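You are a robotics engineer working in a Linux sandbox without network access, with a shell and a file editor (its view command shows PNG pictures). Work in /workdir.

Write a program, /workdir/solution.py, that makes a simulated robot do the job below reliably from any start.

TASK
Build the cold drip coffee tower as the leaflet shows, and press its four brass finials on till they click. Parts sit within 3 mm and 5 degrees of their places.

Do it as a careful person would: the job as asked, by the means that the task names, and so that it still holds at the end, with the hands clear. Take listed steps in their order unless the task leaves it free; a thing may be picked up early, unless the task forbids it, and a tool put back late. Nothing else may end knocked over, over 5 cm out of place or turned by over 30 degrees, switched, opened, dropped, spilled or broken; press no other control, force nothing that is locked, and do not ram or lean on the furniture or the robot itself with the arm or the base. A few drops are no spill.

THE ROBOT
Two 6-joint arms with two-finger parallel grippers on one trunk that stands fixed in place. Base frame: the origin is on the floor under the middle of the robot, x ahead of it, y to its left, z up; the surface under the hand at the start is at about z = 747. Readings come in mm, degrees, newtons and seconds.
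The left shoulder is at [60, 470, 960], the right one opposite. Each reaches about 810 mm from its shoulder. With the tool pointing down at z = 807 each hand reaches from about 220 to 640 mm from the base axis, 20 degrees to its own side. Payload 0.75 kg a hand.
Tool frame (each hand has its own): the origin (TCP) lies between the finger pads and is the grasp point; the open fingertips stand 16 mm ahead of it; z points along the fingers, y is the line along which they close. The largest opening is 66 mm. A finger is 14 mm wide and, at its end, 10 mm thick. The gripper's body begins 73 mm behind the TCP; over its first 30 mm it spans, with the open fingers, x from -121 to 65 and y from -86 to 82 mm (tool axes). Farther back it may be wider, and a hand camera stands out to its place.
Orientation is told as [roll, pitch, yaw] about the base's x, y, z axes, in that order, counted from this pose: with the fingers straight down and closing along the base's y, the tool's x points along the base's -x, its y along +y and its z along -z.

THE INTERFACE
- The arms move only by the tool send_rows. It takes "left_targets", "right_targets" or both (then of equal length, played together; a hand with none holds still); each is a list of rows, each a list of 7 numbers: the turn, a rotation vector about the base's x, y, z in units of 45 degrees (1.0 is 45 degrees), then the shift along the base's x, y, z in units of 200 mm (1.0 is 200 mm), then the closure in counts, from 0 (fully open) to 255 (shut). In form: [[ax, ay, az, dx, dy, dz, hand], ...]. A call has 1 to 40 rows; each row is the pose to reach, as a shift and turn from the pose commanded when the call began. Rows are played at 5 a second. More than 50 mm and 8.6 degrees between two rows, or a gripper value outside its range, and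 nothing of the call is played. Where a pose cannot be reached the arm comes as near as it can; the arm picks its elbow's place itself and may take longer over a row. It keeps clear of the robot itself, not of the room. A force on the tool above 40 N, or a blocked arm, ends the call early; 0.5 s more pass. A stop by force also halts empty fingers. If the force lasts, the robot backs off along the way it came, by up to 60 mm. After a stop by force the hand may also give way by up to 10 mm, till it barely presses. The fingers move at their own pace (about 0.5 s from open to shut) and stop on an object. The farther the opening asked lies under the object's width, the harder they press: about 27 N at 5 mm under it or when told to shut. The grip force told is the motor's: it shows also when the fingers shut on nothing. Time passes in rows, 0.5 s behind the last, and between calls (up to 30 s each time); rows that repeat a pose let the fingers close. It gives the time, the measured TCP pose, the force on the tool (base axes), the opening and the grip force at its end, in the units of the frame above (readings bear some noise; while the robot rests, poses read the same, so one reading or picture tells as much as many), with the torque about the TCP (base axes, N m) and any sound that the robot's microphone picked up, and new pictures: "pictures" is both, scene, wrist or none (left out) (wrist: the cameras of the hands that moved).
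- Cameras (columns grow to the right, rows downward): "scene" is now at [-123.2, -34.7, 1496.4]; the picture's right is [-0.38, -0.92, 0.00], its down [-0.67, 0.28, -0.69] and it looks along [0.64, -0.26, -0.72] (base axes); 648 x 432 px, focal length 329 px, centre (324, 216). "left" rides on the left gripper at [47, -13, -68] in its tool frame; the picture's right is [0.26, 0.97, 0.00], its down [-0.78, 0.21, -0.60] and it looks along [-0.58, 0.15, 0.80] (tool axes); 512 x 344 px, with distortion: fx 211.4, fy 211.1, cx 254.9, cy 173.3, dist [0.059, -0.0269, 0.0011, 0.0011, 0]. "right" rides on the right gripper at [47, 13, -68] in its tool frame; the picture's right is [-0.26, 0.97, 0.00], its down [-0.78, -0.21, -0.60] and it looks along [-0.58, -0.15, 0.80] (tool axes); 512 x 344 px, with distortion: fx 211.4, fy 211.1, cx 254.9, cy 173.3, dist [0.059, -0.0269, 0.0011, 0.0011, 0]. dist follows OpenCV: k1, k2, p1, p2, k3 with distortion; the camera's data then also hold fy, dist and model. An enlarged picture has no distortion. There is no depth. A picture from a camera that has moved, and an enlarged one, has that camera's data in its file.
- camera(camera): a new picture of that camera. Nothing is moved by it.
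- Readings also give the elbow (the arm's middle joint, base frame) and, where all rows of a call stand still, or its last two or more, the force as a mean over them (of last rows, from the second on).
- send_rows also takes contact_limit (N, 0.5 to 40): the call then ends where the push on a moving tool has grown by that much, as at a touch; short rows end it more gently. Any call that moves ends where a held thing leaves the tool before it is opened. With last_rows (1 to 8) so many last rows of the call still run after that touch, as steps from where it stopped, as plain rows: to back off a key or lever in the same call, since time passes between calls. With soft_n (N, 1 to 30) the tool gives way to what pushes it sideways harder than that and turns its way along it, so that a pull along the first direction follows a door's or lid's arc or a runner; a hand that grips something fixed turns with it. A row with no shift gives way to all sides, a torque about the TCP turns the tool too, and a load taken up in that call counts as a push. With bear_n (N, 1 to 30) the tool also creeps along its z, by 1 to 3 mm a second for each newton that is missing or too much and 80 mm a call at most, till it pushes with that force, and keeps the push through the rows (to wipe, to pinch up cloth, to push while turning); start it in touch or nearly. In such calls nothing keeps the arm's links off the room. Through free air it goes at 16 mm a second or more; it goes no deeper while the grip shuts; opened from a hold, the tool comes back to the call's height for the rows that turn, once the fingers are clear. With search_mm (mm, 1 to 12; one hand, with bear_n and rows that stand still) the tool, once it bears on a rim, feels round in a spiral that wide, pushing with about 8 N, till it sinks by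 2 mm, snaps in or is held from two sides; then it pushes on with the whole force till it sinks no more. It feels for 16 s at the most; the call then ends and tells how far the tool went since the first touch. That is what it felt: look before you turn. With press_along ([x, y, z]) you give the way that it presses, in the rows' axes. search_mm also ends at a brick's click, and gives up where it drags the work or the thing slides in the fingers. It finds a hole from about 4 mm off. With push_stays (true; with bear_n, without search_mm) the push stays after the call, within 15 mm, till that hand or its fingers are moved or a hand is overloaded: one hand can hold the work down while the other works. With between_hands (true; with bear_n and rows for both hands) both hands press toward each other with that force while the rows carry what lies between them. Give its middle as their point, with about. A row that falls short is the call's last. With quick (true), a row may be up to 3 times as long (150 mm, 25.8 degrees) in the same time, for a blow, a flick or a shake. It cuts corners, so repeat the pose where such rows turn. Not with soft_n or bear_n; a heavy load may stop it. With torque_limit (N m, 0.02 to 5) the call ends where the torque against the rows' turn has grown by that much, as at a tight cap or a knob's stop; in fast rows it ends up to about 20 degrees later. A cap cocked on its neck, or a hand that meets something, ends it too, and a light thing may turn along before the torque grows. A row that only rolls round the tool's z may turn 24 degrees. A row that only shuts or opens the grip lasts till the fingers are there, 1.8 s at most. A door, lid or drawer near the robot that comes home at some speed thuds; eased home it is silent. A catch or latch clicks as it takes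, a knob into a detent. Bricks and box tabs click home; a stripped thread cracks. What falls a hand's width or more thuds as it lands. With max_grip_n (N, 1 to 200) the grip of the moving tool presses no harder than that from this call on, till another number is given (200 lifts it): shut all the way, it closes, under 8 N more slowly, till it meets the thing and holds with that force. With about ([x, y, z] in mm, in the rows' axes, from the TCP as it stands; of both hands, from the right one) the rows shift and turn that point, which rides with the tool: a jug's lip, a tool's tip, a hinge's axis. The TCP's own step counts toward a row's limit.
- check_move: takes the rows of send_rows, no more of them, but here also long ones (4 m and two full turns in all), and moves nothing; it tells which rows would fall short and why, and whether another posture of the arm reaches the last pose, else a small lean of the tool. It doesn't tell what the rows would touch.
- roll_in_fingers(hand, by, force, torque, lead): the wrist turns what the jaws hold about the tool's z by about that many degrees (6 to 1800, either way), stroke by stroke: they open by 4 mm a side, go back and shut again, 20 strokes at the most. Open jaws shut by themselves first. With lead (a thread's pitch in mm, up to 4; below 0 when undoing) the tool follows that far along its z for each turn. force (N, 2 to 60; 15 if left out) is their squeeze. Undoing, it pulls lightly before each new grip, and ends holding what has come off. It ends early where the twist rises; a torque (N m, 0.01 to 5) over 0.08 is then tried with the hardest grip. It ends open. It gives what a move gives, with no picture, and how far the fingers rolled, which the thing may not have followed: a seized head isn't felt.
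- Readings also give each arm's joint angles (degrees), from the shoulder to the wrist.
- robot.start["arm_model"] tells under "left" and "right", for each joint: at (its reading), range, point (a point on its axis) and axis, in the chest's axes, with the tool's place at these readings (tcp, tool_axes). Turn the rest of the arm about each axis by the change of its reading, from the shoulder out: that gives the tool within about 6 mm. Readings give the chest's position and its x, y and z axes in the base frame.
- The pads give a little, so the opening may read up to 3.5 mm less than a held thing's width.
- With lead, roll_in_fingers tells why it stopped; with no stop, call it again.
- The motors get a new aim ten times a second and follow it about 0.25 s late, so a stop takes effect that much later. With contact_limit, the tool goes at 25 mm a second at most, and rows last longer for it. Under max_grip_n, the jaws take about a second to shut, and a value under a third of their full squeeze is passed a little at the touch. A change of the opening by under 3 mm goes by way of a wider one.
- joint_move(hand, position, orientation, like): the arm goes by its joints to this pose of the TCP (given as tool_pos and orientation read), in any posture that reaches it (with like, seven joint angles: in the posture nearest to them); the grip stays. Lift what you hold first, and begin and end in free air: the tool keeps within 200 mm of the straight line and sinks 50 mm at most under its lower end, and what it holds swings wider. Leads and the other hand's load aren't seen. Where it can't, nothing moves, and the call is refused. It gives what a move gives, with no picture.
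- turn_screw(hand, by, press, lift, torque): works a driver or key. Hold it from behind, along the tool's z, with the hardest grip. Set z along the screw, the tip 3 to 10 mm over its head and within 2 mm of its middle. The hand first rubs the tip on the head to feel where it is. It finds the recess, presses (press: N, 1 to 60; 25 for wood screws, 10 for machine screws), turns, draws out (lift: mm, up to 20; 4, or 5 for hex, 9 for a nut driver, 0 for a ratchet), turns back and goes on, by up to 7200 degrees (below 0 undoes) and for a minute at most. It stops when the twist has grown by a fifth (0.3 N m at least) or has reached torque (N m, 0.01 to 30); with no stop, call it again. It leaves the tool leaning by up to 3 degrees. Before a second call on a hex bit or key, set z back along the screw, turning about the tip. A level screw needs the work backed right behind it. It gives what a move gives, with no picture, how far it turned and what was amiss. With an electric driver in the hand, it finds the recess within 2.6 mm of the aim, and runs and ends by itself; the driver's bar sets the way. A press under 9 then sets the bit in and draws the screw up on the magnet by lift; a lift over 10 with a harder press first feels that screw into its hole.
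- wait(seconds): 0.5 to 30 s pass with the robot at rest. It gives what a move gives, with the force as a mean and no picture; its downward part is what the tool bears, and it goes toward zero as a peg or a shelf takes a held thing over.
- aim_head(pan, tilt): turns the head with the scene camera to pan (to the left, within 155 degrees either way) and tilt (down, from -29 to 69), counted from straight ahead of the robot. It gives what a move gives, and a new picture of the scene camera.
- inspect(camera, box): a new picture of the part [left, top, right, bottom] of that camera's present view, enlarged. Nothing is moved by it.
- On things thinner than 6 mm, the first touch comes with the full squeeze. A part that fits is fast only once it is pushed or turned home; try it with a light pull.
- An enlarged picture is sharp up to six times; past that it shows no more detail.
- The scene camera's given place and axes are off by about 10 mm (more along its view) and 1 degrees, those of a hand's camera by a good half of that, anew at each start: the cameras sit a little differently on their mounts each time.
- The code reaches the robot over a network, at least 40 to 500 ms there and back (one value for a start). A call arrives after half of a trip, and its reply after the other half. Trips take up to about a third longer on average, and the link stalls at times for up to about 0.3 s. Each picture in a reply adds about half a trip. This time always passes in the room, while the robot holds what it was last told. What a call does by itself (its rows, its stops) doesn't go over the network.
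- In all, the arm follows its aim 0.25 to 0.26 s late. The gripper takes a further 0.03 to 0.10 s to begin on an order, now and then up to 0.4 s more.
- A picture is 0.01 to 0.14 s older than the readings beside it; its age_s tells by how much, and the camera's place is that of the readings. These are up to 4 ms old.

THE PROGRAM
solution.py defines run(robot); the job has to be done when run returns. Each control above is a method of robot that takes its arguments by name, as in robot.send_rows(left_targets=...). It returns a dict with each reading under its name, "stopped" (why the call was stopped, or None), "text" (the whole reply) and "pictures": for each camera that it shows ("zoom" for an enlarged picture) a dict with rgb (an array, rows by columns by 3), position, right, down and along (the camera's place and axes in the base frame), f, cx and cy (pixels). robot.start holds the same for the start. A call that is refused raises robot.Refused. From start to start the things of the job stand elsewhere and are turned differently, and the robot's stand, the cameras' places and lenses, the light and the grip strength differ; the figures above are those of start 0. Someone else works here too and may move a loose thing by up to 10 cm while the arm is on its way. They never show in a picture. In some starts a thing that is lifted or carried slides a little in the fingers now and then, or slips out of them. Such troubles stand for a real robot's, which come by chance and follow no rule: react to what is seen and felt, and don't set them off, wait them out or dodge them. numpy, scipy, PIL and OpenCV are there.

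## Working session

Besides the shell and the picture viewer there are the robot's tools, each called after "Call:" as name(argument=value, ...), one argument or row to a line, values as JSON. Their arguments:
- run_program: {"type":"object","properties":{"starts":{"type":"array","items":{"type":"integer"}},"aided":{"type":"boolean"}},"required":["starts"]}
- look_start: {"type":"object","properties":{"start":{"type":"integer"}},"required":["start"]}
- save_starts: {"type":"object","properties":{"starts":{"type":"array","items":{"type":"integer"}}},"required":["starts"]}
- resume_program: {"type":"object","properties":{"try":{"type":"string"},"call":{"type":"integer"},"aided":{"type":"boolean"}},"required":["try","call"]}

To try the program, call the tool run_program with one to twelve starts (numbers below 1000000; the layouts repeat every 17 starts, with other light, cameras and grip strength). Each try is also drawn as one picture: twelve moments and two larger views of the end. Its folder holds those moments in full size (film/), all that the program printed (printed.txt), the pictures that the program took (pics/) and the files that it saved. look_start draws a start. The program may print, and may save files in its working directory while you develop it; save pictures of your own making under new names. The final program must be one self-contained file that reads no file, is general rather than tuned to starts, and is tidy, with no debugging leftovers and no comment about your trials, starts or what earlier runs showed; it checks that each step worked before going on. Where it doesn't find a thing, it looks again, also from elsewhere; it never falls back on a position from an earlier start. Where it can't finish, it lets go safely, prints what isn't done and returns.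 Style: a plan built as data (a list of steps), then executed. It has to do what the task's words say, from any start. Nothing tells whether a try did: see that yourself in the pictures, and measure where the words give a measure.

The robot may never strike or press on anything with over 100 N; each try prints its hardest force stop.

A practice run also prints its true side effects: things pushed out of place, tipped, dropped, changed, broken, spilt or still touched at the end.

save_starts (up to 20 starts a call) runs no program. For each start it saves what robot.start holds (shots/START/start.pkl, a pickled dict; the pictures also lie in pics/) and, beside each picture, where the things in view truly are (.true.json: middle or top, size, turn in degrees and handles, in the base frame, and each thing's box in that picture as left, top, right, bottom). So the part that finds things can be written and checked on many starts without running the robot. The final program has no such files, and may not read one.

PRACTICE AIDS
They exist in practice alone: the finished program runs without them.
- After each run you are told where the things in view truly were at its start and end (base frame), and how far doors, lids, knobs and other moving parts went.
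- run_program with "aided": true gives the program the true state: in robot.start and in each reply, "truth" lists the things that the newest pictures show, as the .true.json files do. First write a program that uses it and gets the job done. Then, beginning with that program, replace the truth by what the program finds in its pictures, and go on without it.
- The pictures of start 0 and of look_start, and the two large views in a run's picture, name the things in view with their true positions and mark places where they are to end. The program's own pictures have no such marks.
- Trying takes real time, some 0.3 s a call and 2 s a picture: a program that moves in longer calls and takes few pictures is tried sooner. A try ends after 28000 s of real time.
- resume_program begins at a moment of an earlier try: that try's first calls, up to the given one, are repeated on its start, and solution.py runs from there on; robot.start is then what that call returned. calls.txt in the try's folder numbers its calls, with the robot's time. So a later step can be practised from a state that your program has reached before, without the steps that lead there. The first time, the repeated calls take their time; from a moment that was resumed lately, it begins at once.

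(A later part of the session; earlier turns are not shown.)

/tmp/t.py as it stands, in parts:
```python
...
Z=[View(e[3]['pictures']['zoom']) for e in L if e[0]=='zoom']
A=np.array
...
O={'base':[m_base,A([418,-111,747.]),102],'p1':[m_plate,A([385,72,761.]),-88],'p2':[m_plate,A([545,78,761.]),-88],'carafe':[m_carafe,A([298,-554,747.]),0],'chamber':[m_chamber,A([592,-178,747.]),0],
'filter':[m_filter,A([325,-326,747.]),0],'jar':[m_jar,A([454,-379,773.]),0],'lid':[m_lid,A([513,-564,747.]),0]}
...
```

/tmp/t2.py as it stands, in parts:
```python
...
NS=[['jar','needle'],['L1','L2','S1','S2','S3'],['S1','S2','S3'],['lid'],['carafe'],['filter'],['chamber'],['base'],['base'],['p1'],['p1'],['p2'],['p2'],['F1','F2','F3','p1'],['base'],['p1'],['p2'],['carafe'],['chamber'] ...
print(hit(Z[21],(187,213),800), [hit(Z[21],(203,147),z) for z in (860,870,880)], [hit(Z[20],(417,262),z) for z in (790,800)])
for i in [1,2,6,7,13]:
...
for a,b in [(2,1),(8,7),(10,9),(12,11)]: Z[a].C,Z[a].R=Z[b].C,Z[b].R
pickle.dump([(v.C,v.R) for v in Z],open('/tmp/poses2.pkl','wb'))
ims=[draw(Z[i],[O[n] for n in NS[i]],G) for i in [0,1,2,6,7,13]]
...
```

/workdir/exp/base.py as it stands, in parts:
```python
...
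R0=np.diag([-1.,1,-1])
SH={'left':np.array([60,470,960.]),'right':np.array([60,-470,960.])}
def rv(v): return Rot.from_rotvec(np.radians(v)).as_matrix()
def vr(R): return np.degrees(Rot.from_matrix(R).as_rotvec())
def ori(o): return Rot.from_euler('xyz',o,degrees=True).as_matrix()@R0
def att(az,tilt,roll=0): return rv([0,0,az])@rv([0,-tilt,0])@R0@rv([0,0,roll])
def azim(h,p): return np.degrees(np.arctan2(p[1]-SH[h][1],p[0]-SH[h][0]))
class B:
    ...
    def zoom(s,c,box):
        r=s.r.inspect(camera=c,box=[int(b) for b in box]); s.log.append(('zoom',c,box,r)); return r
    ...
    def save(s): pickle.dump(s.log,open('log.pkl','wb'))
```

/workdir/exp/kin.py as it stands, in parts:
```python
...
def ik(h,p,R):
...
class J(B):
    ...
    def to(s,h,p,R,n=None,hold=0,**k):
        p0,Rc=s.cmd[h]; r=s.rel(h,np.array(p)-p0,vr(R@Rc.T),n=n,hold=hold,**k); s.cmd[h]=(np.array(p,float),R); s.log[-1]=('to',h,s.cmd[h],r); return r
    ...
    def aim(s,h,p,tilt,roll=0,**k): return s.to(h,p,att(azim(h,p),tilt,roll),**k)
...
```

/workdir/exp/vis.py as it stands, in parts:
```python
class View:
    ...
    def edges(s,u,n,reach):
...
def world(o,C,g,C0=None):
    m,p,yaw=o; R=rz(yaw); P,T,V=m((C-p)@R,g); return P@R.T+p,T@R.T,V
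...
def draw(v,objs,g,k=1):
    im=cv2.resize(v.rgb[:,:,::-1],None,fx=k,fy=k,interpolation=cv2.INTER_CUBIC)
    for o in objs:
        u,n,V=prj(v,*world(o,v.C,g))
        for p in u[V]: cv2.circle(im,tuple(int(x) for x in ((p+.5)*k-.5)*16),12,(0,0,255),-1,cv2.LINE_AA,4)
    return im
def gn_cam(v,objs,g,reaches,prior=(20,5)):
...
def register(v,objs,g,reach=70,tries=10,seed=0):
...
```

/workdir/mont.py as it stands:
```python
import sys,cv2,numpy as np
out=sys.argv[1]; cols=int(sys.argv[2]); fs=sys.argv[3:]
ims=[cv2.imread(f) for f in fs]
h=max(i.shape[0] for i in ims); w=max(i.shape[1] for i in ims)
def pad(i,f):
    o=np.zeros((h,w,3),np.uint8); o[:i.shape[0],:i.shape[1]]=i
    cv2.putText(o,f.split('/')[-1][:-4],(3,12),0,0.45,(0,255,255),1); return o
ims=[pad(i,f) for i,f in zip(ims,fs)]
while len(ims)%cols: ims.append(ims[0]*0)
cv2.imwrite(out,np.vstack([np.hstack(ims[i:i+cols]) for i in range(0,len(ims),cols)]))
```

View /workdir/pics/a.png

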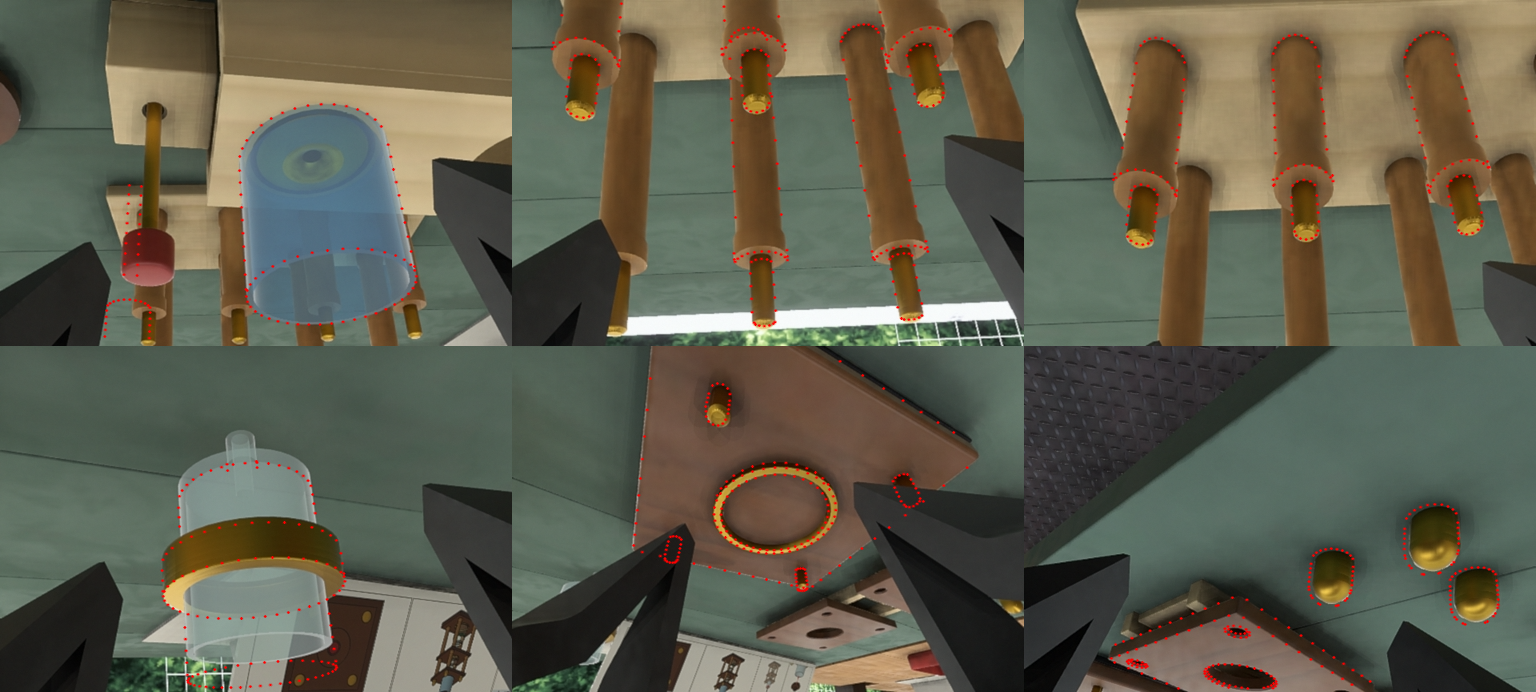

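```bash
cd /workdir; export OMP_NUM_THREADS=1 OPENBLAS_NUM_THREADS=1; cat > /tmp/t3.py <<'E'
src=open('/tmp/t2.py').read().split('print(hit')[0]; exec(src)
nom=[(v.C,v.R) for v in Z]
for v,(C,R) in zip(Z,pickle.load(open('/tmp/poses2.pkl','rb'))): v.C,v.R=C,R
O['needle'][1]=A([448.7,-440,752.]); G.update(n_h=113,n_z=101,c_z0=44,c_z1=54,c_z=15,pz=36,bz2=21,rz=25,bz=20,i_r=8.7,i_h=20,i_z=12)
for i in (0,3,4,5,6):
    v=Z[i]; C,R=nom[i]; v.C=C+[0,-5,4]; v.R=R@rv([-4.8,1.6,5.5]).T; print(register(v,[O[n] for n in NS[i]],G,tries=10,reach=40))
grp=[0,1,1,2,3,4,5,6,6,7,7,8,8,9]+[10]*11
fixed=['w','Lt','St','k_h','c_h','f_h','j_h','l_h']
keys=[k for k in G if k not in fixed]; on=list(O); NG=11
truth={n:O[n][1].copy() for n in O}
def state(x):
    g=dict(G); 
    for k,d in zip(keys,x): g[k]=G[k]+d
    y=x[len(keys):]; o={n:[O[n][0],O[n][1]+[y[3*i],y[3*i+1],0],O[n][2]+y[3*i+2]] for i,n in enumerate(on)}
    return g,o,y[3*len(on):].reshape(-1,6)
N=len(keys)+3*len(on)+6*NG
for reach in [8,6,5,4,3,3,2,2]:
    H=np.zeros((N,N)); b=np.zeros(N); tot=[]
    for i,v in enumerate(Z):
        P,T,V=cat([world(O[n],v.C,G) for n in NS[i]]); u,n,V=prj(v,P,T,V); off,w=v.edges(u[V],n[V],reach*(1.5 if i<14 else 1)); tg=u[V]+n[V]*off[:,None]
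        def f(x):
            g,o,c=state(x); c=c[grp[i]]
            return ((v.px(cat([world(o[k],v.C,g) for k in NS[i]])[0][V],v.C+c[:3],v.R@rv(c[3:]).T)-tg)*n[V]).sum(1)
        r=f(np.zeros(N)); idx=list(range(len(keys)))+[len(keys)+3*on.index(k)+j for k in NS[i] for j in range(3)]+[N-6*NG+6*grp[i]+j for j in range(6)]
        Jm=np.zeros((len(r),N))
        for j in idx: Jm[:,j]=(f(np.eye(N)[j]*1e-3)-r)/1e-3
        W=w/(1+(r/(reach*.35))**2); H+=Jm.T@(Jm*W[:,None]); b+=Jm.T@(W*r); tot.append(np.median(abs(r)))
    pr=np.r_[np.full(len(keys),.3),np.ravel([[.1,.1,1] if n[0] in 'Fn' else [5,5,1] for n in on]),np.tile([.02,.02,.02,1,1,1],NG)]
    x0=np.zeros(N)
    for i,n in enumerate(on):
        if n[0] not in 'Fn': x0[len(keys)+3*i:len(keys)+3*i+2]=(O[n][1]-truth[n])[:2]
    x=-np.linalg.solve(H+np.diag(pr),b+pr*x0); G,O,c=state(x)
    for i,v in enumerate(Z): v.C=v.C+c[grp[i],:3]; v.R=v.R@rv(c[grp[i],3:]).T
print(np.array(tot)); print({k:round(float(v),2) for k,v in G.items()})
for n in O: print(n,O[n][1],round(O[n][2],2),end='; ')
for i in range(15): print(NS[i],Z[i].C-nom[i][0],vr(Z[i].R.T@nom[i][1]))
pickle.dump((G,{n:o[1:] for n,o in O.items()}),open('/tmp/geo.pkl','wb'))
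ims=[draw(Z[i],[O[n] for n in NS[i]],G) for i in [0,1,3,4,6,7,8,10,13]]
cv2.imwrite('pics/a.png',np.vstack([np.hstack(ims[i:i+3]) for i in range(0,9,3)]))
E
time python3 /tmp/t3.py | tail -42
```

```text
790 [ 478.65 -458.65  790.  ]
800 [ 470.05 -452.49  800.  ]
807 [ 464.02 -448.18  807.  ]
[array([429.71, 246.95, 757.  ]), array([377.65, 221.65, 757.  ]), array([335.48, 173.94, 757.  ]), array([333.33, 219.93, 757.  ])]
0.6392801797730547
0.8341515688177692
0.7216371465494397
0.693495582041743
0.4443979776002581
[0.17 0.38 0.37 0.15 0.29 0.33 0.22 0.39 0.19 0.34 0.31 0.55 0.25 0.44 0.27 0.5  0.59 0.19 0.21 0.27 0.21 0.3  0.43 0.41 0.16]
{'pr': 3.61, 'pc': 0.56, 'bw': 74.05, 'bz': 19.3, 'bw2': 72.31, 'bz2': 21.23, 'ro': 35.09, 'ri': 31.3, 'rz': 24.92, 'ps': 48.04, 'pz': 36.49, 'w': 63.0, 'ho': 22.75, 'hi': 22.59, 'so': 4.98, 'si': 4.5, 'sr': 8.54, 'cr': 9.56, 'L': 106.66, 'Lt': 132.0, 'S': 66.58, 'St': 85.0, 'k_r': 29.24, 'k_z0': 32.99, 'k_z1': 42.34, 'k_b': 29.11, 'k_t': 22.16, 'k_h': 65.0, 'c_r': 28.08, 'c_z0': 44.53, 'c_z1': 55.87, 'c_b': 22.03, 'c_h': 74.0, 'c_z': 18.86, 'c_s': 5.16, 'f_r': 18.15, 'f_z': 4.75, 'f_k': 6.31, 'f_z1': 33.3, 'f_h': 47.0, 'f_s': 2.42, 'j_r': 28.95, 'j_h': 92.0, 'j_z': 34.14, 'l_r': 29.09, 'l_z0': 7.06, 'l_z1': 13.06, 'l_k': 10.91, 'l_h': 26.0, 'l_o': 5.17, 'n_r': 8.56, 'n_z': 94.5, 'n_h': 107.61, 'n_s': 2.5, 'i_r': 8.69, 'i_z': 9.55, 'i_h': 20.81}
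base [ 417.25 -110.99  747.  ] 102.24; p1 [384.97  72.36 761.  ] -88.08; p2 [545.08  77.9  761.  ] -88.08; carafe [ 298.53 -554.24  747.  ] 0.0; chamber [ 592.9  -178.08  747.  ] -0.0; filter [ 325.8  -325.85  747.  ] 0.0; jar [ 453.72 -378.93  773.  ] 0.0; lid [ 513.32 -564.    747.  ] 0.0; L0 [ 613.76 -304.27  757.  ] -0.0; S0 [ 561.69 -304.58  757.  ] -0.0; L1 [ 614.14 -354.32  757.  ] -0.0; S1 [ 562.01 -354.68  757.  ] -0.0; L2 [ 614.5  -404.38  757.  ] -0.0; S2 [ 562.37 -404.76  757.  ] -0.0; L3 [ 614.85 -454.51  757.  ] -0.0; S3 [ 562.71 -454.67  757.  ] -0.0; needle [ 449.7 -441.   752. ] -0.0; F0 [431.62 247.57 747.  ] -0.0; F1 [379.09 222.19 747.  ] -0.0; F2 [337.07 174.27 747.  ] 0.0; F3 [334.96 220.53 747.  ] -0.0; ['jar', 'needle'] [ 0.17 -7.54  2.33] [-4.85  1.53  6.04]
['L1', 'L2', 'S1', 'S2', 'S3'] [-2.33 -5.57  1.93] [-4.83  1.2   5.55]
['S1', 'S2', 'S3'] [-2.33 -5.57  2.03] [-4.83  1.19  5.55]
['lid'] [-3.1  -4.22  3.33] [-3.09  3.03  6.32]
['carafe'] [-1.12  3.52  3.37] [-3.    3.14  2.27]
['filter'] [ 0.62 -4.08  5.42] [-4.55  1.36  4.56]
['chamber'] [ 0.15 -3.14  1.06] [-5.17  0.12  4.69]
['base'] [ 3.83 -7.03  5.12] [-3.99 -0.77  6.24]
['base'] [ 3.93 -7.03  5.22] [-3.98 -0.78  6.24]
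['p1'] [-3.03  4.45  6.92] [-1.27 -0.3  -1.29]
['p1'] [-3.03  4.35  7.02] [-1.28 -0.31 -1.29]
['p2'] [-5.39  5.14  5.13] [-0.64 -1.19 -1.15]
['p2'] [-5.39  5.14  5.23] [-0.65 -1.2  -1.15]
['F1', 'F2', 'F3', 'p1'] [-3.34  7.91  3.55] [-0.76 -1.19 -0.77]
['base'] [ 2.73 -0.69  1.26] [ 0.06  0.17 -0.  ]
real	0m27.255s
user	0m19.930s
sys	0m6.679s
```

View /workdir/pics/a.png

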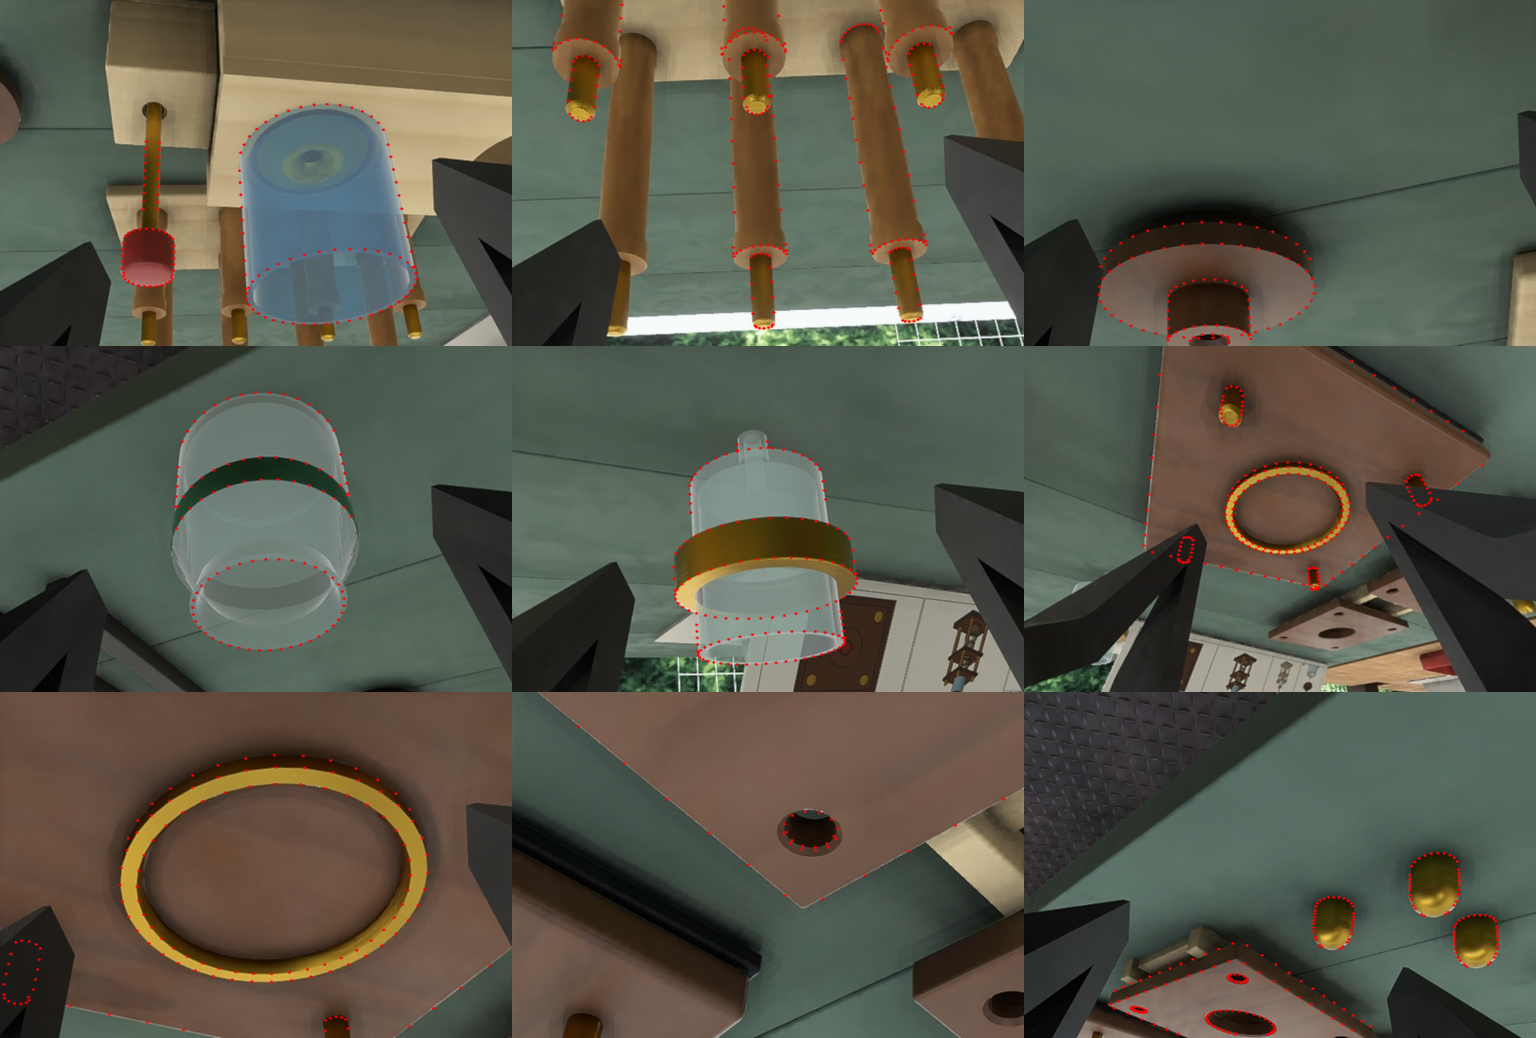

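```bash
cd /workdir; export OMP_NUM_THREADS=1 OPENBLAS_NUM_THREADS=1
cat > /tmp/t4.py <<'E'
for f in ('base','kin','vis'): exec(open(f'exp/{f}.py').read())
cv2.setNumThreads(1)
G,OO=pickle.load(open('/tmp/geo.pkl','rb'))
objs=[[m_base]+OO['base'],[m_plate]+OO['p2'],[m_plate]+OO['p1']]
L=pickle.load(open('runs/004_start0/log.pkl','rb'))[2:]
dC=np.array([3,-7,5.]); dR=rv([-4,-.8,6]); D=[]
for i,e in enumerate(L):
    r=e[3]; v=View(r['pictures']['right']); C,R=v.C,v.R; v.C=C+dC; v.R=R@dR.T
    s=register(v,objs,G,tries=4 if i else 20,reach=15); s=gn_cam(v,objs,G,[3,2,2],prior=(100,100))
    dC=v.C-C; dR=v.R.T@R
    q=ik('right',np.array(r['right_tool_pos']),ori(r['right_orientation']))
    D.append((q,C,R,v.C,v.R))
    if i==0: q0=q
    if i%14 in (0,1,2,4,6,7,8,10,12,13): print(i//14,q-q0,round(s,2),dC,vr(dR))
pickle.dump(D,open('/tmp/D4.pkl','wb'))
E
time python3 /tmp/t4.py
```

```text
0 [0. 0. 0. 0. 0. 0.] 0.72 [ 5.57 -7.76  6.15] [-3.62 -0.62  5.79]
0 [-0.28  0.04 -0.16  0.16  0.02 -0.27] 0.71 [ 5.01 -7.8   5.83] [-3.7  -0.75  5.85]
0 [-0.7   0.09 -0.23  0.04  0.14 -0.23] 0.69 [ 5.43 -7.7   5.73] [-3.62 -0.7   5.82]
0 [-1.7   0.17 -0.39 -0.06  0.22 -0.26] 0.69 [ 5.23 -7.8   6.13] [-3.66 -0.57  5.81]
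0 [-2.74  0.23 -0.46 -0.07  0.32 -0.19] 0.68 [ 5.3  -8.01  6.22] [-3.65 -0.45  5.81]
0 [-2.6   0.16 -0.4  -0.08  0.24 -0.15] 0.68 [ 5.   -8.09  6.01] [-3.65 -0.49  5.79]
0 [-2.19  0.22 -0.47  0.26  0.25 -0.25] 0.68 [ 4.96 -7.79  5.83] [-3.63 -0.53  5.84]
0 [-1.18  0.24 -0.48  0.06  0.44 -0.31] 0.7 [ 5.43 -7.82  6.  ] [-3.64 -0.62  5.78]
0 [-0.02  0.3  -0.62 -0.14  0.52  0.16] 0.71 [ 5.17 -7.59  6.29] [-3.69 -0.71  5.79]
0 [-1.25  0.26 -0.53  0.03  0.38 -0.17] 0.7 [ 4.96 -7.61  6.04] [-3.67 -0.63  5.79]
1 [-1.29  2.53 -0.62 -0.08  0.49 -0.25] 0.67 [ 5.74 -7.8   6.11] [-3.44 -0.38  5.92]
1 [-1.32  2.47 -0.58  0.05  0.41 -0.35] 0.67 [ 5.53 -7.72  6.03] [-3.47 -0.44  5.9 ]
1 [-1.3   2.46 -0.68 -0.07  0.51 -0.26] 0.68 [ 5.83 -7.72  6.4 ] [-3.46 -0.33  5.93]
1 [-1.33  1.66 -0.76  0.01  0.5  -0.04] 0.69 [ 5.52 -7.76  5.72] [-3.52 -0.51  5.85]
1 [-1.29 -0.   -0.86 -0.13  0.46  0.09] 0.69 [ 5.14 -7.74  5.46] [-3.68 -0.67  5.71]
1 [-1.37 -0.06 -0.8   0.18  0.36 -0.37] 0.7 [ 5.12 -7.72  5.8 ] [-3.7  -0.67  5.77]
1 [-1.37 -0.06 -0.77  0.16  0.34 -0.26] 0.7 [ 5.08 -7.59  5.98] [-3.72 -0.67  5.77]
1 [-1.35  0.7  -0.77 -0.09  0.27 -0.09] 0.69 [ 5.34 -7.78  6.07] [-3.59 -0.56  5.85]
1 [-1.38  2.45 -0.72 -0.08  0.37 -0.24] 0.68 [ 5.68 -7.38  6.05] [-3.49 -0.44  5.93]
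1 [-1.37  2.45 -0.95  0.04  0.81 -0.3 ] 0.67 [ 5.49 -7.45  5.97] [-3.56 -0.42  5.88]
2 [-1.34  2.36  0.08  0.02  0.56 -0.15] 0.66 [ 5.49 -7.43  6.3 ] [-3.5  -0.39  5.93]
2 [-1.33  2.29  0.16  0.02  0.55 -0.14] 0.66 [ 5.42 -7.43  6.26] [-3.52 -0.41  5.93]
2 [-1.34  2.25 -0.23  0.14  0.58 -0.22] 0.66 [ 5.61 -7.78  6.35] [-3.44 -0.36  5.92]
2 [-1.36  2.17 -0.73 -0.08  0.26 -0.21] 0.68 [ 5.75 -7.62  5.98] [-3.51 -0.44  5.9 ]
2 [-1.37  2.13 -1.98 -0.05  0.55 -0.33] 0.68 [ 5.4  -7.66  5.88] [-3.58 -0.52  5.82]
2 [-1.37  2.14 -2.07 -0.05  0.53 -0.33] 0.69 [ 5.6  -7.88  6.09] [-3.57 -0.45  5.81]
2 [-1.38  2.04 -1.68  0.21  0.35 -0.6 ] 0.7 [ 5.64 -7.64  5.95] [-3.58 -0.54  5.85]
2 [-1.44  2.01 -0.69  0.32  0.48 -0.62] 0.68 [ 5.96 -7.7   6.2 ] [-3.4  -0.47  5.9 ]
2 [-1.45  1.94  0.28 -0.13  0.38  0.13] 0.65 [ 5.44 -7.56  6.21] [-3.48 -0.42  5.94]
2 [-1.44  1.9  -0.26  0.15  0.46 -0.22] 0.68 [ 5.59 -7.79  6.19] [-3.53 -0.43  5.76]
3 [-1.42  1.85 -0.31  3.75  0.41 -0.32] 0.69 [ 4.93 -7.49  5.72] [-3.41 -0.6   5.98]
3 [-1.39  1.9  -0.42  2.59  0.39 -0.1 ] 0.67 [ 5.6  -8.01  5.74] [-3.31 -0.42  6.  ]
3 [-1.38  1.82 -0.4   1.48  0.37 -0.14] 0.67 [ 5.06 -7.69  5.5 ] [-3.45 -0.58  5.89]
3 [-1.39  1.78 -0.47 -1.18  0.38 -0.29] 0.68 [ 5.42 -7.58  5.82] [-3.58 -0.48  5.87]
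3 [-1.45  1.72 -0.58 -3.86  0.38 -0.28] 0.66 [ 5.9  -7.55  6.8 ] [-3.7  -0.31  5.76]
3 [-1.42  1.75 -0.63 -2.53  0.44 -0.23] 0.67 [ 5.39 -7.12  6.25] [-3.69 -0.48  5.79]
3 [-1.36  1.7  -0.63 -1.53  0.41 -0.16] 0.68 [ 5.4  -7.39  6.09] [-3.65 -0.51  5.8 ]
3 [-1.33  1.68 -0.75  1.23  0.56 -0.05] 0.69 [ 5.71 -8.2   5.91] [-3.39 -0.45  5.96]
3 [-1.34  1.6  -0.7   3.65  0.43  0.12] 0.68 [ 4.66 -8.    5.77] [-3.44 -0.63  5.97]
3 [-1.33  1.58 -0.69  0.2   0.4   0.15] 0.69 [ 5.14 -7.48  6.06] [-3.59 -0.53  5.89]
4 [-1.3   1.63 -0.8   0.25  2.67 -0.23] 0.66 [ 5.45 -7.56  6.32] [-3.48 -0.45  5.93]
4 [-1.32  1.58 -0.75  0.15  2.17 -0.3 ] 0.66 [ 5.63 -7.75  5.88] [-3.41 -0.38  5.89]
4 [-1.33  1.58 -0.83  0.15  1.66 -0.31] 0.68 [ 5.5  -7.83  6.08] [-3.44 -0.42  5.85]
4 [-1.38  1.5  -0.77  0.02 -0.23 -0.09] 0.7 [ 5.14 -7.6   5.91] [-3.63 -0.52  5.86]
4 [-1.3   1.52 -0.91 -0.12 -1.71  0.07] 0.69 [ 4.92 -7.41  5.91] [-3.71 -0.63  5.79]
4 [-1.35  1.46 -0.84  0.01 -1.72 -0.06] 0.69 [ 5.04 -7.41  5.96] [-3.71 -0.62  5.78]
4 [-1.37  1.47 -0.86  0.14 -0.3  -0.15] 0.7 [ 5.41 -7.71  5.66] [-3.58 -0.52  5.85]
4 [-1.35  1.48 -0.89  0.03  1.   -0.16] 0.69 [ 5.48 -7.64  5.7 ] [-3.5  -0.57  5.85]
4 [-1.38  1.45 -0.93  0.02  2.78 -0.18] 0.67 [ 5.55 -7.85  6.07] [-3.42 -0.4   5.88]
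4 [-1.39  1.42 -0.87  0.03  0.74 -0.2 ] 0.69 [ 5.32 -7.41  6.37] [-3.62 -0.53  5.81]
5 [-1.36  1.42 -0.89 -0.2   0.66  3.92] 0.69 [ 4.95 -7.77  6.09] [-3.58 -0.44  5.83]
5 [-1.38  1.36 -0.84  0.02  0.27  2.48] 0.68 [ 5.13 -7.87  5.56] [-3.6  -0.55  5.83]
5 [-1.41  1.39 -0.9  -0.05  0.41  1.6 ] 0.69 [ 5.13 -7.69  6.07] [-3.62 -0.5   5.83]
5 [-1.42  1.35 -0.9   0.28  0.46 -1.67] 0.7 [ 5.51 -7.56  6.06] [-3.57 -0.61  5.84]
5 [-1.39  1.29 -0.92 -0.12  0.5  -3.87] 0.72 [ 5.8  -7.69  5.86] [-3.52 -0.53  5.83]
5 [-1.43  1.3  -0.96 -0.01  0.54 -3.19] 0.71 [ 5.69 -7.51  6.11] [-3.62 -0.59  5.84]
5 [-1.41  1.31 -0.96 -0.19  0.55 -1.47] 0.69 [ 5.58 -7.76  5.92] [-3.56 -0.52  5.86]
5 [-1.38  1.29 -0.96 -0.11  0.27  1.27] 0.69 [ 4.91 -7.56  5.85] [-3.63 -0.57  5.8 ]
5 [-1.41  1.29 -0.94  0.16  0.33  3.56] 0.68 [ 4.64 -7.97  5.76] [-3.57 -0.54  5.82]
5 [-1.37  1.27 -1.    0.1   0.64  0.08] 0.7 [ 5.32 -7.59  5.89] [-3.6  -0.54  5.88]
real	0m42.418s
user	0m37.101s
sys	0m4.067s
```

```bash
cd /workdir; cat > exp/e5.py <<'E'
def run(robot):
    b=J(robot); t0=time.time()
    park={'left':[230,480,1030],'right':[230,-520,1030]}
    for h in SH: b.to(h,b.cmd[h][0]+[0,0,40],R0); b.aim(h,park[h],0)
    r=robot.aim_head(pan=-6,tilt=48); b.log.append(('head',r)); d=r['pictures']['scene']
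    for x in (370,620):
        for y in (330,90,-150,-390):
            v=np.array([x,y,780.])-d['position']; u=np.array([v@d['right'],v@d['down']])/(v@d['along'])*d['f']+[d['cx'],d['cy']]
            w=d['f']*0.2; b.zoom('scene',[u[0]-w*1.5,u[1]-w,u[0]+w*1.5,u[1]+w])
    rg=np.random.default_rng(int(d['f']))
    for h,sg in (('right',-1),('left',1)):
        for g in (255,170,85,0):
            b.grip[h]=g; b.to(h,*b.cmd[h],hold=3,pictures='wrist')
        n=0; P=[]
        while len(P)<36:
            p=np.array([rg.uniform(250,520),sg*rg.uniform(-60,400),rg.uniform(950,1060)]); t=rg.uniform(0,55)
            R=att(azim(h,p)+rg.uniform(-25,25)*(t>10),t,rg.uniform(-12,12) if t>10 else rg.uniform(-80,80))
            w=p-R[:,2]*HAND-SH[h]
            if np.linalg.norm(w)>595 or np.hypot(*w[:2])<150: continue
            q=ik(h,p,R)
            if q[4]<20 or q[4]>110 or abs(q[3])>60: continue
            a=R@[-.58,0,.8]; c=p+R@[47,0,-68]; a=a*[1,1,0]+[0,0,min(a[2],-.6)]; hitp=c+a*(780-c[2])/a[2]
            if not(350<hitp[0]<700 and -350<hitp[1]<250): continue
            P.append((q,p,R))
        q=b.q(h)
        while P:
            q,p,R=P.pop(int(np.argmin([np.linalg.norm(e[0]-q) for e in P])))
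            b.to(h,p,R,hold=2,pictures='wrist')
        b.aim(h,park[h],0)
    print(time.time()-t0); b.save()
E
cat exp/base.py exp/kin.py exp/e5.py > solution.py
```

```text
(no output)
```

Call:
run_program(
  starts=[0,1,4],
  aided=true,
)

```text
start 0: the program ran to its end; ended at 169 s after 95 calls; force stops 0; side effects: none; picture: runs/008_start0/film.png
truly, at the start (base frame, mm): tower base middle [418.0, -111.0, 765.0], turned 102.0 degrees; long pillar middle [614.0, -304.0, 823.0], turned -90.0 degrees; short pillar middle [562.0, -305.0, 799.0], turned -90.0 degrees; long pillar middle [614.0, -354.0, 823.0], turned -90.0 degrees; short pillar middle [562.0, -355.0, 799.0], turned -90.0 degrees; long pillar middle [614.0, -404.0, 823.0], turned -90.0 degrees; short pillar middle [562.0, -405.0, 799.0], turned -90.0 degrees; long pillar middle [615.0, -454.0, 823.0], turned -90.0 degrees; short pillar middle [563.0, -455.0, 799.0], turned -90.0 degrees; square wooden plate middle [385.0, 72.0, 766.0], turned -88.0 degrees; square wooden plate middle [545.0, 78.0, 766.0], turned -88.0 degrees; small glass carafe middle [298.0, -554.0, 779.0], turned 147.0 degrees; coffee chamber middle [592.0, -178.0, 784.0], turned -43.0 degrees; white filter middle [325.0, -326.0, 770.0], turned 116.0 degrees; blue water jar middle [454.0, -379.0, 819.0], turned -95.0 degrees; wooden jar lid middle [471.0, -534.0, 760.0], turned 165.0 degrees
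truly, at the end (base frame, mm): tower base middle [418.0, -111.0, 765.0], turned 102.0 degrees; long pillar middle [614.0, -304.0, 823.0], turned -90.0 degrees; short pillar middle [562.0, -305.0, 799.0], turned -90.0 degrees; long pillar middle [614.0, -354.0, 823.0], turned -90.0 degrees; short pillar middle [562.0, -355.0, 799.0], turned -90.0 degrees; long pillar middle [614.0, -404.0, 823.0], turned -90.0 degrees; short pillar middle [562.0, -405.0, 799.0], turned -90.0 degrees; long pillar middle [615.0, -454.0, 823.0], turned -90.0 degrees; short pillar middle [563.0, -455.0, 799.0], turned -90.0 degrees; square wooden plate middle [385.0, 72.0, 766.0], turned -88.0 degrees; square wooden plate middle [545.0, 78.0, 766.0], turned -88.0 degrees; small glass carafe middle [298.0, -554.0, 779.0], turned 147.0 degrees; coffee chamber middle [592.0, -178.0, 784.0], turned -43.0 degrees; white filter middle [325.0, -326.0, 770.0], turned 116.0 degrees; blue water jar middle [454.0, -379.0, 819.0], turned -95.0 degrees; wooden jar lid middle [471.0, -534.0, 760.0], turned 165.0 degrees
147.02442383766174

start 1: the program ran to its end; ended at 202 s after 95 calls; force stops 0; side effects: none; picture: runs/008_start1/film.png
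truly, at the start (base frame, mm): tower base middle [477.0, 60.0, 765.0], turned -69.0 degrees; long pillar middle [647.0, -108.0, 823.0], turned -93.0 degrees; short pillar middle [595.0, -105.0, 799.0], turned -93.0 degrees; long pillar middle [644.0, -158.0, 823.0], turned -93.0 degrees; short pillar middle [592.0, -155.0, 799.0], turned -93.0 degrees; long pillar middle [642.0, -208.0, 823.0], turned -93.0 degrees; short pillar middle [590.0, -205.0, 799.0], turned -93.0 degrees; long pillar middle [639.0, -258.0, 823.0], turned -93.0 degrees; short pillar middle [587.0, -255.0, 799.0], turned -93.0 degrees; square wooden plate middle [480.0, 244.0, 766.0], turned -83.0 degrees; square wooden plate middle [639.0, 263.0, 766.0], turned -83.0 degrees; small glass carafe middle [506.0, -397.0, 779.0], turned -173.0 degrees; coffee chamber middle [719.0, -269.0, 784.0], turned -86.0 degrees; white filter middle [360.0, -86.0, 770.0], turned -2.0 degrees; blue water jar middle [463.0, -193.0, 819.0], turned -105.0 degrees; wooden jar lid middle [642.0, -365.0, 760.0], turned -180.0 degrees
truly, at the end (base frame, mm): tower base middle [477.0, 60.0, 765.0], turned -69.0 degrees; long pillar middle [647.0, -108.0, 823.0], turned -93.0 degrees; short pillar middle [595.0, -105.0, 799.0], turned -93.0 degrees; long pillar middle [644.0, -158.0, 823.0], turned -93.0 degrees; short pillar middle [592.0, -155.0, 799.0], turned -93.0 degrees; long pillar middle [642.0, -208.0, 823.0], turned -93.0 degrees; short pillar middle [590.0, -205.0, 799.0], turned -93.0 degrees; long pillar middle [639.0, -258.0, 823.0], turned -93.0 degrees; short pillar middle [587.0, -255.0, 799.0], turned -93.0 degrees; square wooden plate middle [480.0, 244.0, 766.0], turned -83.0 degrees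; square wooden plate middle [639.0, 263.0, 766.0], turned -83.0 degrees; small glass carafe middle [506.0, -397.0, 779.0], turned -173.0 degrees; coffee chamber middle [719.0, -269.0, 784.0], turned -86.0 degrees; white filter middle [360.0, -86.0, 770.0], turned -2.0 degrees; blue water jar middle [463.0, -193.0, 819.0], turned -105.0 degrees; wooden jar lid middle [642.0, -365.0, 760.0], turned -180.0 degrees
160.97699761390686

start 4: the program ran to its end; ended at 185 s after 95 calls; force stops 0; side effects: none; picture: runs/008_start4/film.png
truly, at the start (base frame, mm): tower base middle [488.0, 68.0, 765.0], turned -146.0 degrees; long pillar middle [664.0, -86.0, 823.0], turned -90.0 degrees; short pillar middle [612.0, -86.0, 799.0], turned -90.0 degrees; long pillar middle [664.0, -136.0, 823.0], turned -90.0 degrees; short pillar middle [612.0, -136.0, 799.0], turned -90.0 degrees; long pillar middle [664.0, -186.0, 823.0], turned -90.0 degrees; short pillar middle [612.0, -186.0, 799.0], turned -90.0 degrees; long pillar middle [664.0, -236.0, 823.0], turned -90.0 degrees; short pillar middle [612.0, -236.0, 799.0], turned -90.0 degrees; square wooden plate middle [367.0, 279.0, 766.0], turned -97.0 degrees; square wooden plate middle [526.0, 260.0, 766.0], turned -97.0 degrees; small glass carafe middle [353.0, -375.0, 779.0], turned -70.0 degrees; coffee chamber middle [611.0, -332.0, 784.0], turned 135.0 degrees; white filter middle [536.0, -102.0, 770.0], turned 108.0 degrees; blue water jar middle [417.0, -235.0, 819.0], turned -86.0 degrees; wooden jar lid middle [316.0, -86.0, 760.0], turned -27.0 degrees
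truly, at the end (base frame, mm): tower base middle [488.0, 68.0, 765.0], turned -146.0 degrees; long pillar middle [664.0, -86.0, 823.0], turned -90.0 degrees; short pillar middle [612.0, -86.0, 799.0], turned -90.0 degrees; long pillar middle [664.0, -136.0, 823.0], turned -90.0 degrees; short pillar middle [612.0, -136.0, 799.0], turned -90.0 degrees; long pillar middle [664.0, -186.0, 823.0], turned -90.0 degrees; short pillar middle [612.0, -186.0, 799.0], turned -90.0 degrees; long pillar middle [664.0, -236.0, 823.0], turned -90.0 degrees; short pillar middle [612.0, -236.0, 799.0], turned -90.0 degrees; square wooden plate middle [367.0, 279.0, 766.0], turned -97.0 degrees; square wooden plate middle [526.0, 260.0, 766.0], turned -97.0 degrees; small glass carafe middle [353.0, -375.0, 779.0], turned -70.0 degrees; coffee chamber middle [611.0, -332.0, 784.0], turned 135.0 degrees; white filter middle [536.0, -102.0, 770.0], turned 108.0 degrees; blue water jar middle [417.0, -235.0, 819.0], turned -86.0 degrees; wooden jar lid middle [316.0, -86.0, 760.0], turned -27.0 degrees
157.97926425933838
```

```bash
cd /workdir; stat -c '%y %n' runs/008*/solution.py runs/008*/log.pkl; python3 mont.py pics/a.png 3 runs/008_start1/pics/0{06,07,08,11,12,13}_zoom.png; python3 - <<'E'
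import cv2,numpy as np
ims=[]
for f in ['runs/008_start0/pics/014_right.png','runs/008_start0/pics/016_right.png','runs/008_start1/pics/017_right.png','runs/008_start4/pics/017_right.png']:
    i=cv2.imread(f); i=(255*(i/255.)**0.6).astype(np.uint8); ims.append(cv2.resize(i,None,fx=1.5,fy=1.5,interpolation=cv2.INTER_CUBIC))
cv2.imwrite('pics/b.png',np.vstack([np.hstack(ims[:2]),np.hstack(ims[2:])]))
E
```

```text
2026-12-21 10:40:24.493304708 +0000 runs/008_start0/solution.py
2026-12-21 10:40:23.403886679 +0000 runs/008_start1/solution.py
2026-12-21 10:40:23.141662279 +0000 runs/008_start4/solution.py
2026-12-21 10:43:00.605198110 +0000 runs/008_start0/log.pkl
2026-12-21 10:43:07.433198516 +0000 runs/008_start1/log.pkl
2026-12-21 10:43:04.485198341 +0000 runs/008_start4/log.pkl[ WARN:0@0.015] global loadsave.cpp:275 findDecoder imread_('runs/008_start1/pics/006_zoom.png'): can't open/read file: check file path/integrity
Traceback (most recent call last):
  File "/workdir/mont.py", line 4, in <module>
    h=max(i.shape[0] for i in ims); w=max(i.shape[1] for i in ims)
  File "/workdir/mont.py", line 4, in <genexpr>
    h=max(i.shape[0] for i in ims); w=max(i.shape[1] for i in ims)
          ^^^^^^^
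AttributeError: 'NoneType' object has no attribute 'shape'
[ WARN:0@0.010] global loadsave.cpp:275 findDecoder imread_('runs/008_start0/pics/014_right.png'): can't open/read file: check file path/integrity
Traceback (most recent call last):
  File "<stdin>", line 4, in <module>
TypeError: unsupported operand type(s) for /: 'NoneType' and 'float'
```

View /workdir/pics/b.png

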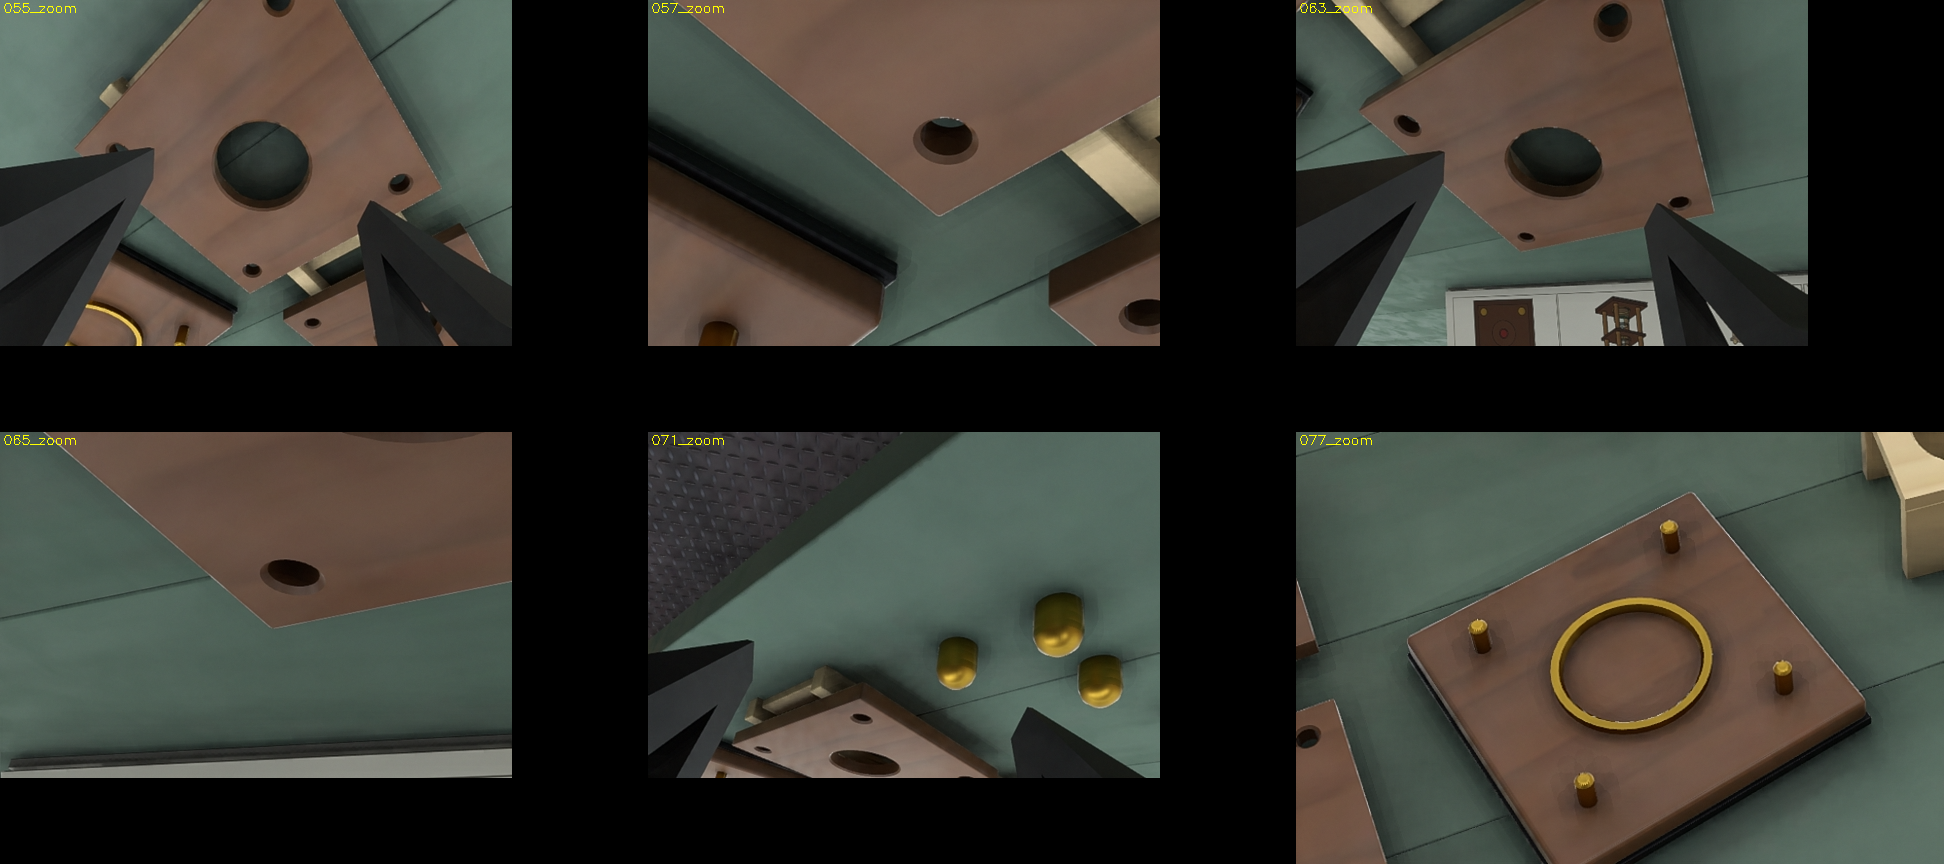

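```bash
cd /workdir; ls runs/008_start0/pics | grep png | head -22 | tr '\n' ' '; python3 - <<'E'
import cv2,numpy as np
ims=[]
for f in ['runs/008_start0/pics/010_right.png','runs/008_start0/pics/012_right.png','runs/008_start1/pics/013_right.png','runs/008_start4/pics/013_right.png']:
    i=cv2.imread(f); i=(255*(i/255.)**0.6).astype(np.uint8); ims.append(cv2.resize(i,None,fx=1.5,fy=1.5,interpolation=cv2.INTER_CUBIC))
cv2.imwrite('pics/b.png',np.vstack([np.hstack(ims[:2]),np.hstack(ims[2:])]))
E
```

```text
000_left.png 000_right.png 000_scene.png 006_scene.png 007_zoom.png 008_zoom.png 009_zoom.png 010_zoom.png 011_zoom.png 012_zoom.png 013_zoom.png 014_zoom.png 015_right.png 016_right.png 017_right.png 019_right.png 020_right.png 021_right.png 023_right.png 024_right.png 025_right.png 026_right.png [ WARN:0@0.013] global loadsave.cpp:275 findDecoder imread_('runs/008_start0/pics/010_right.png'): can't open/read file: check file path/integrity
Traceback (most recent call last):
  File "<stdin>", line 4, in <module>
TypeError: unsupported operand type(s) for /: 'NoneType' and 'float'
```

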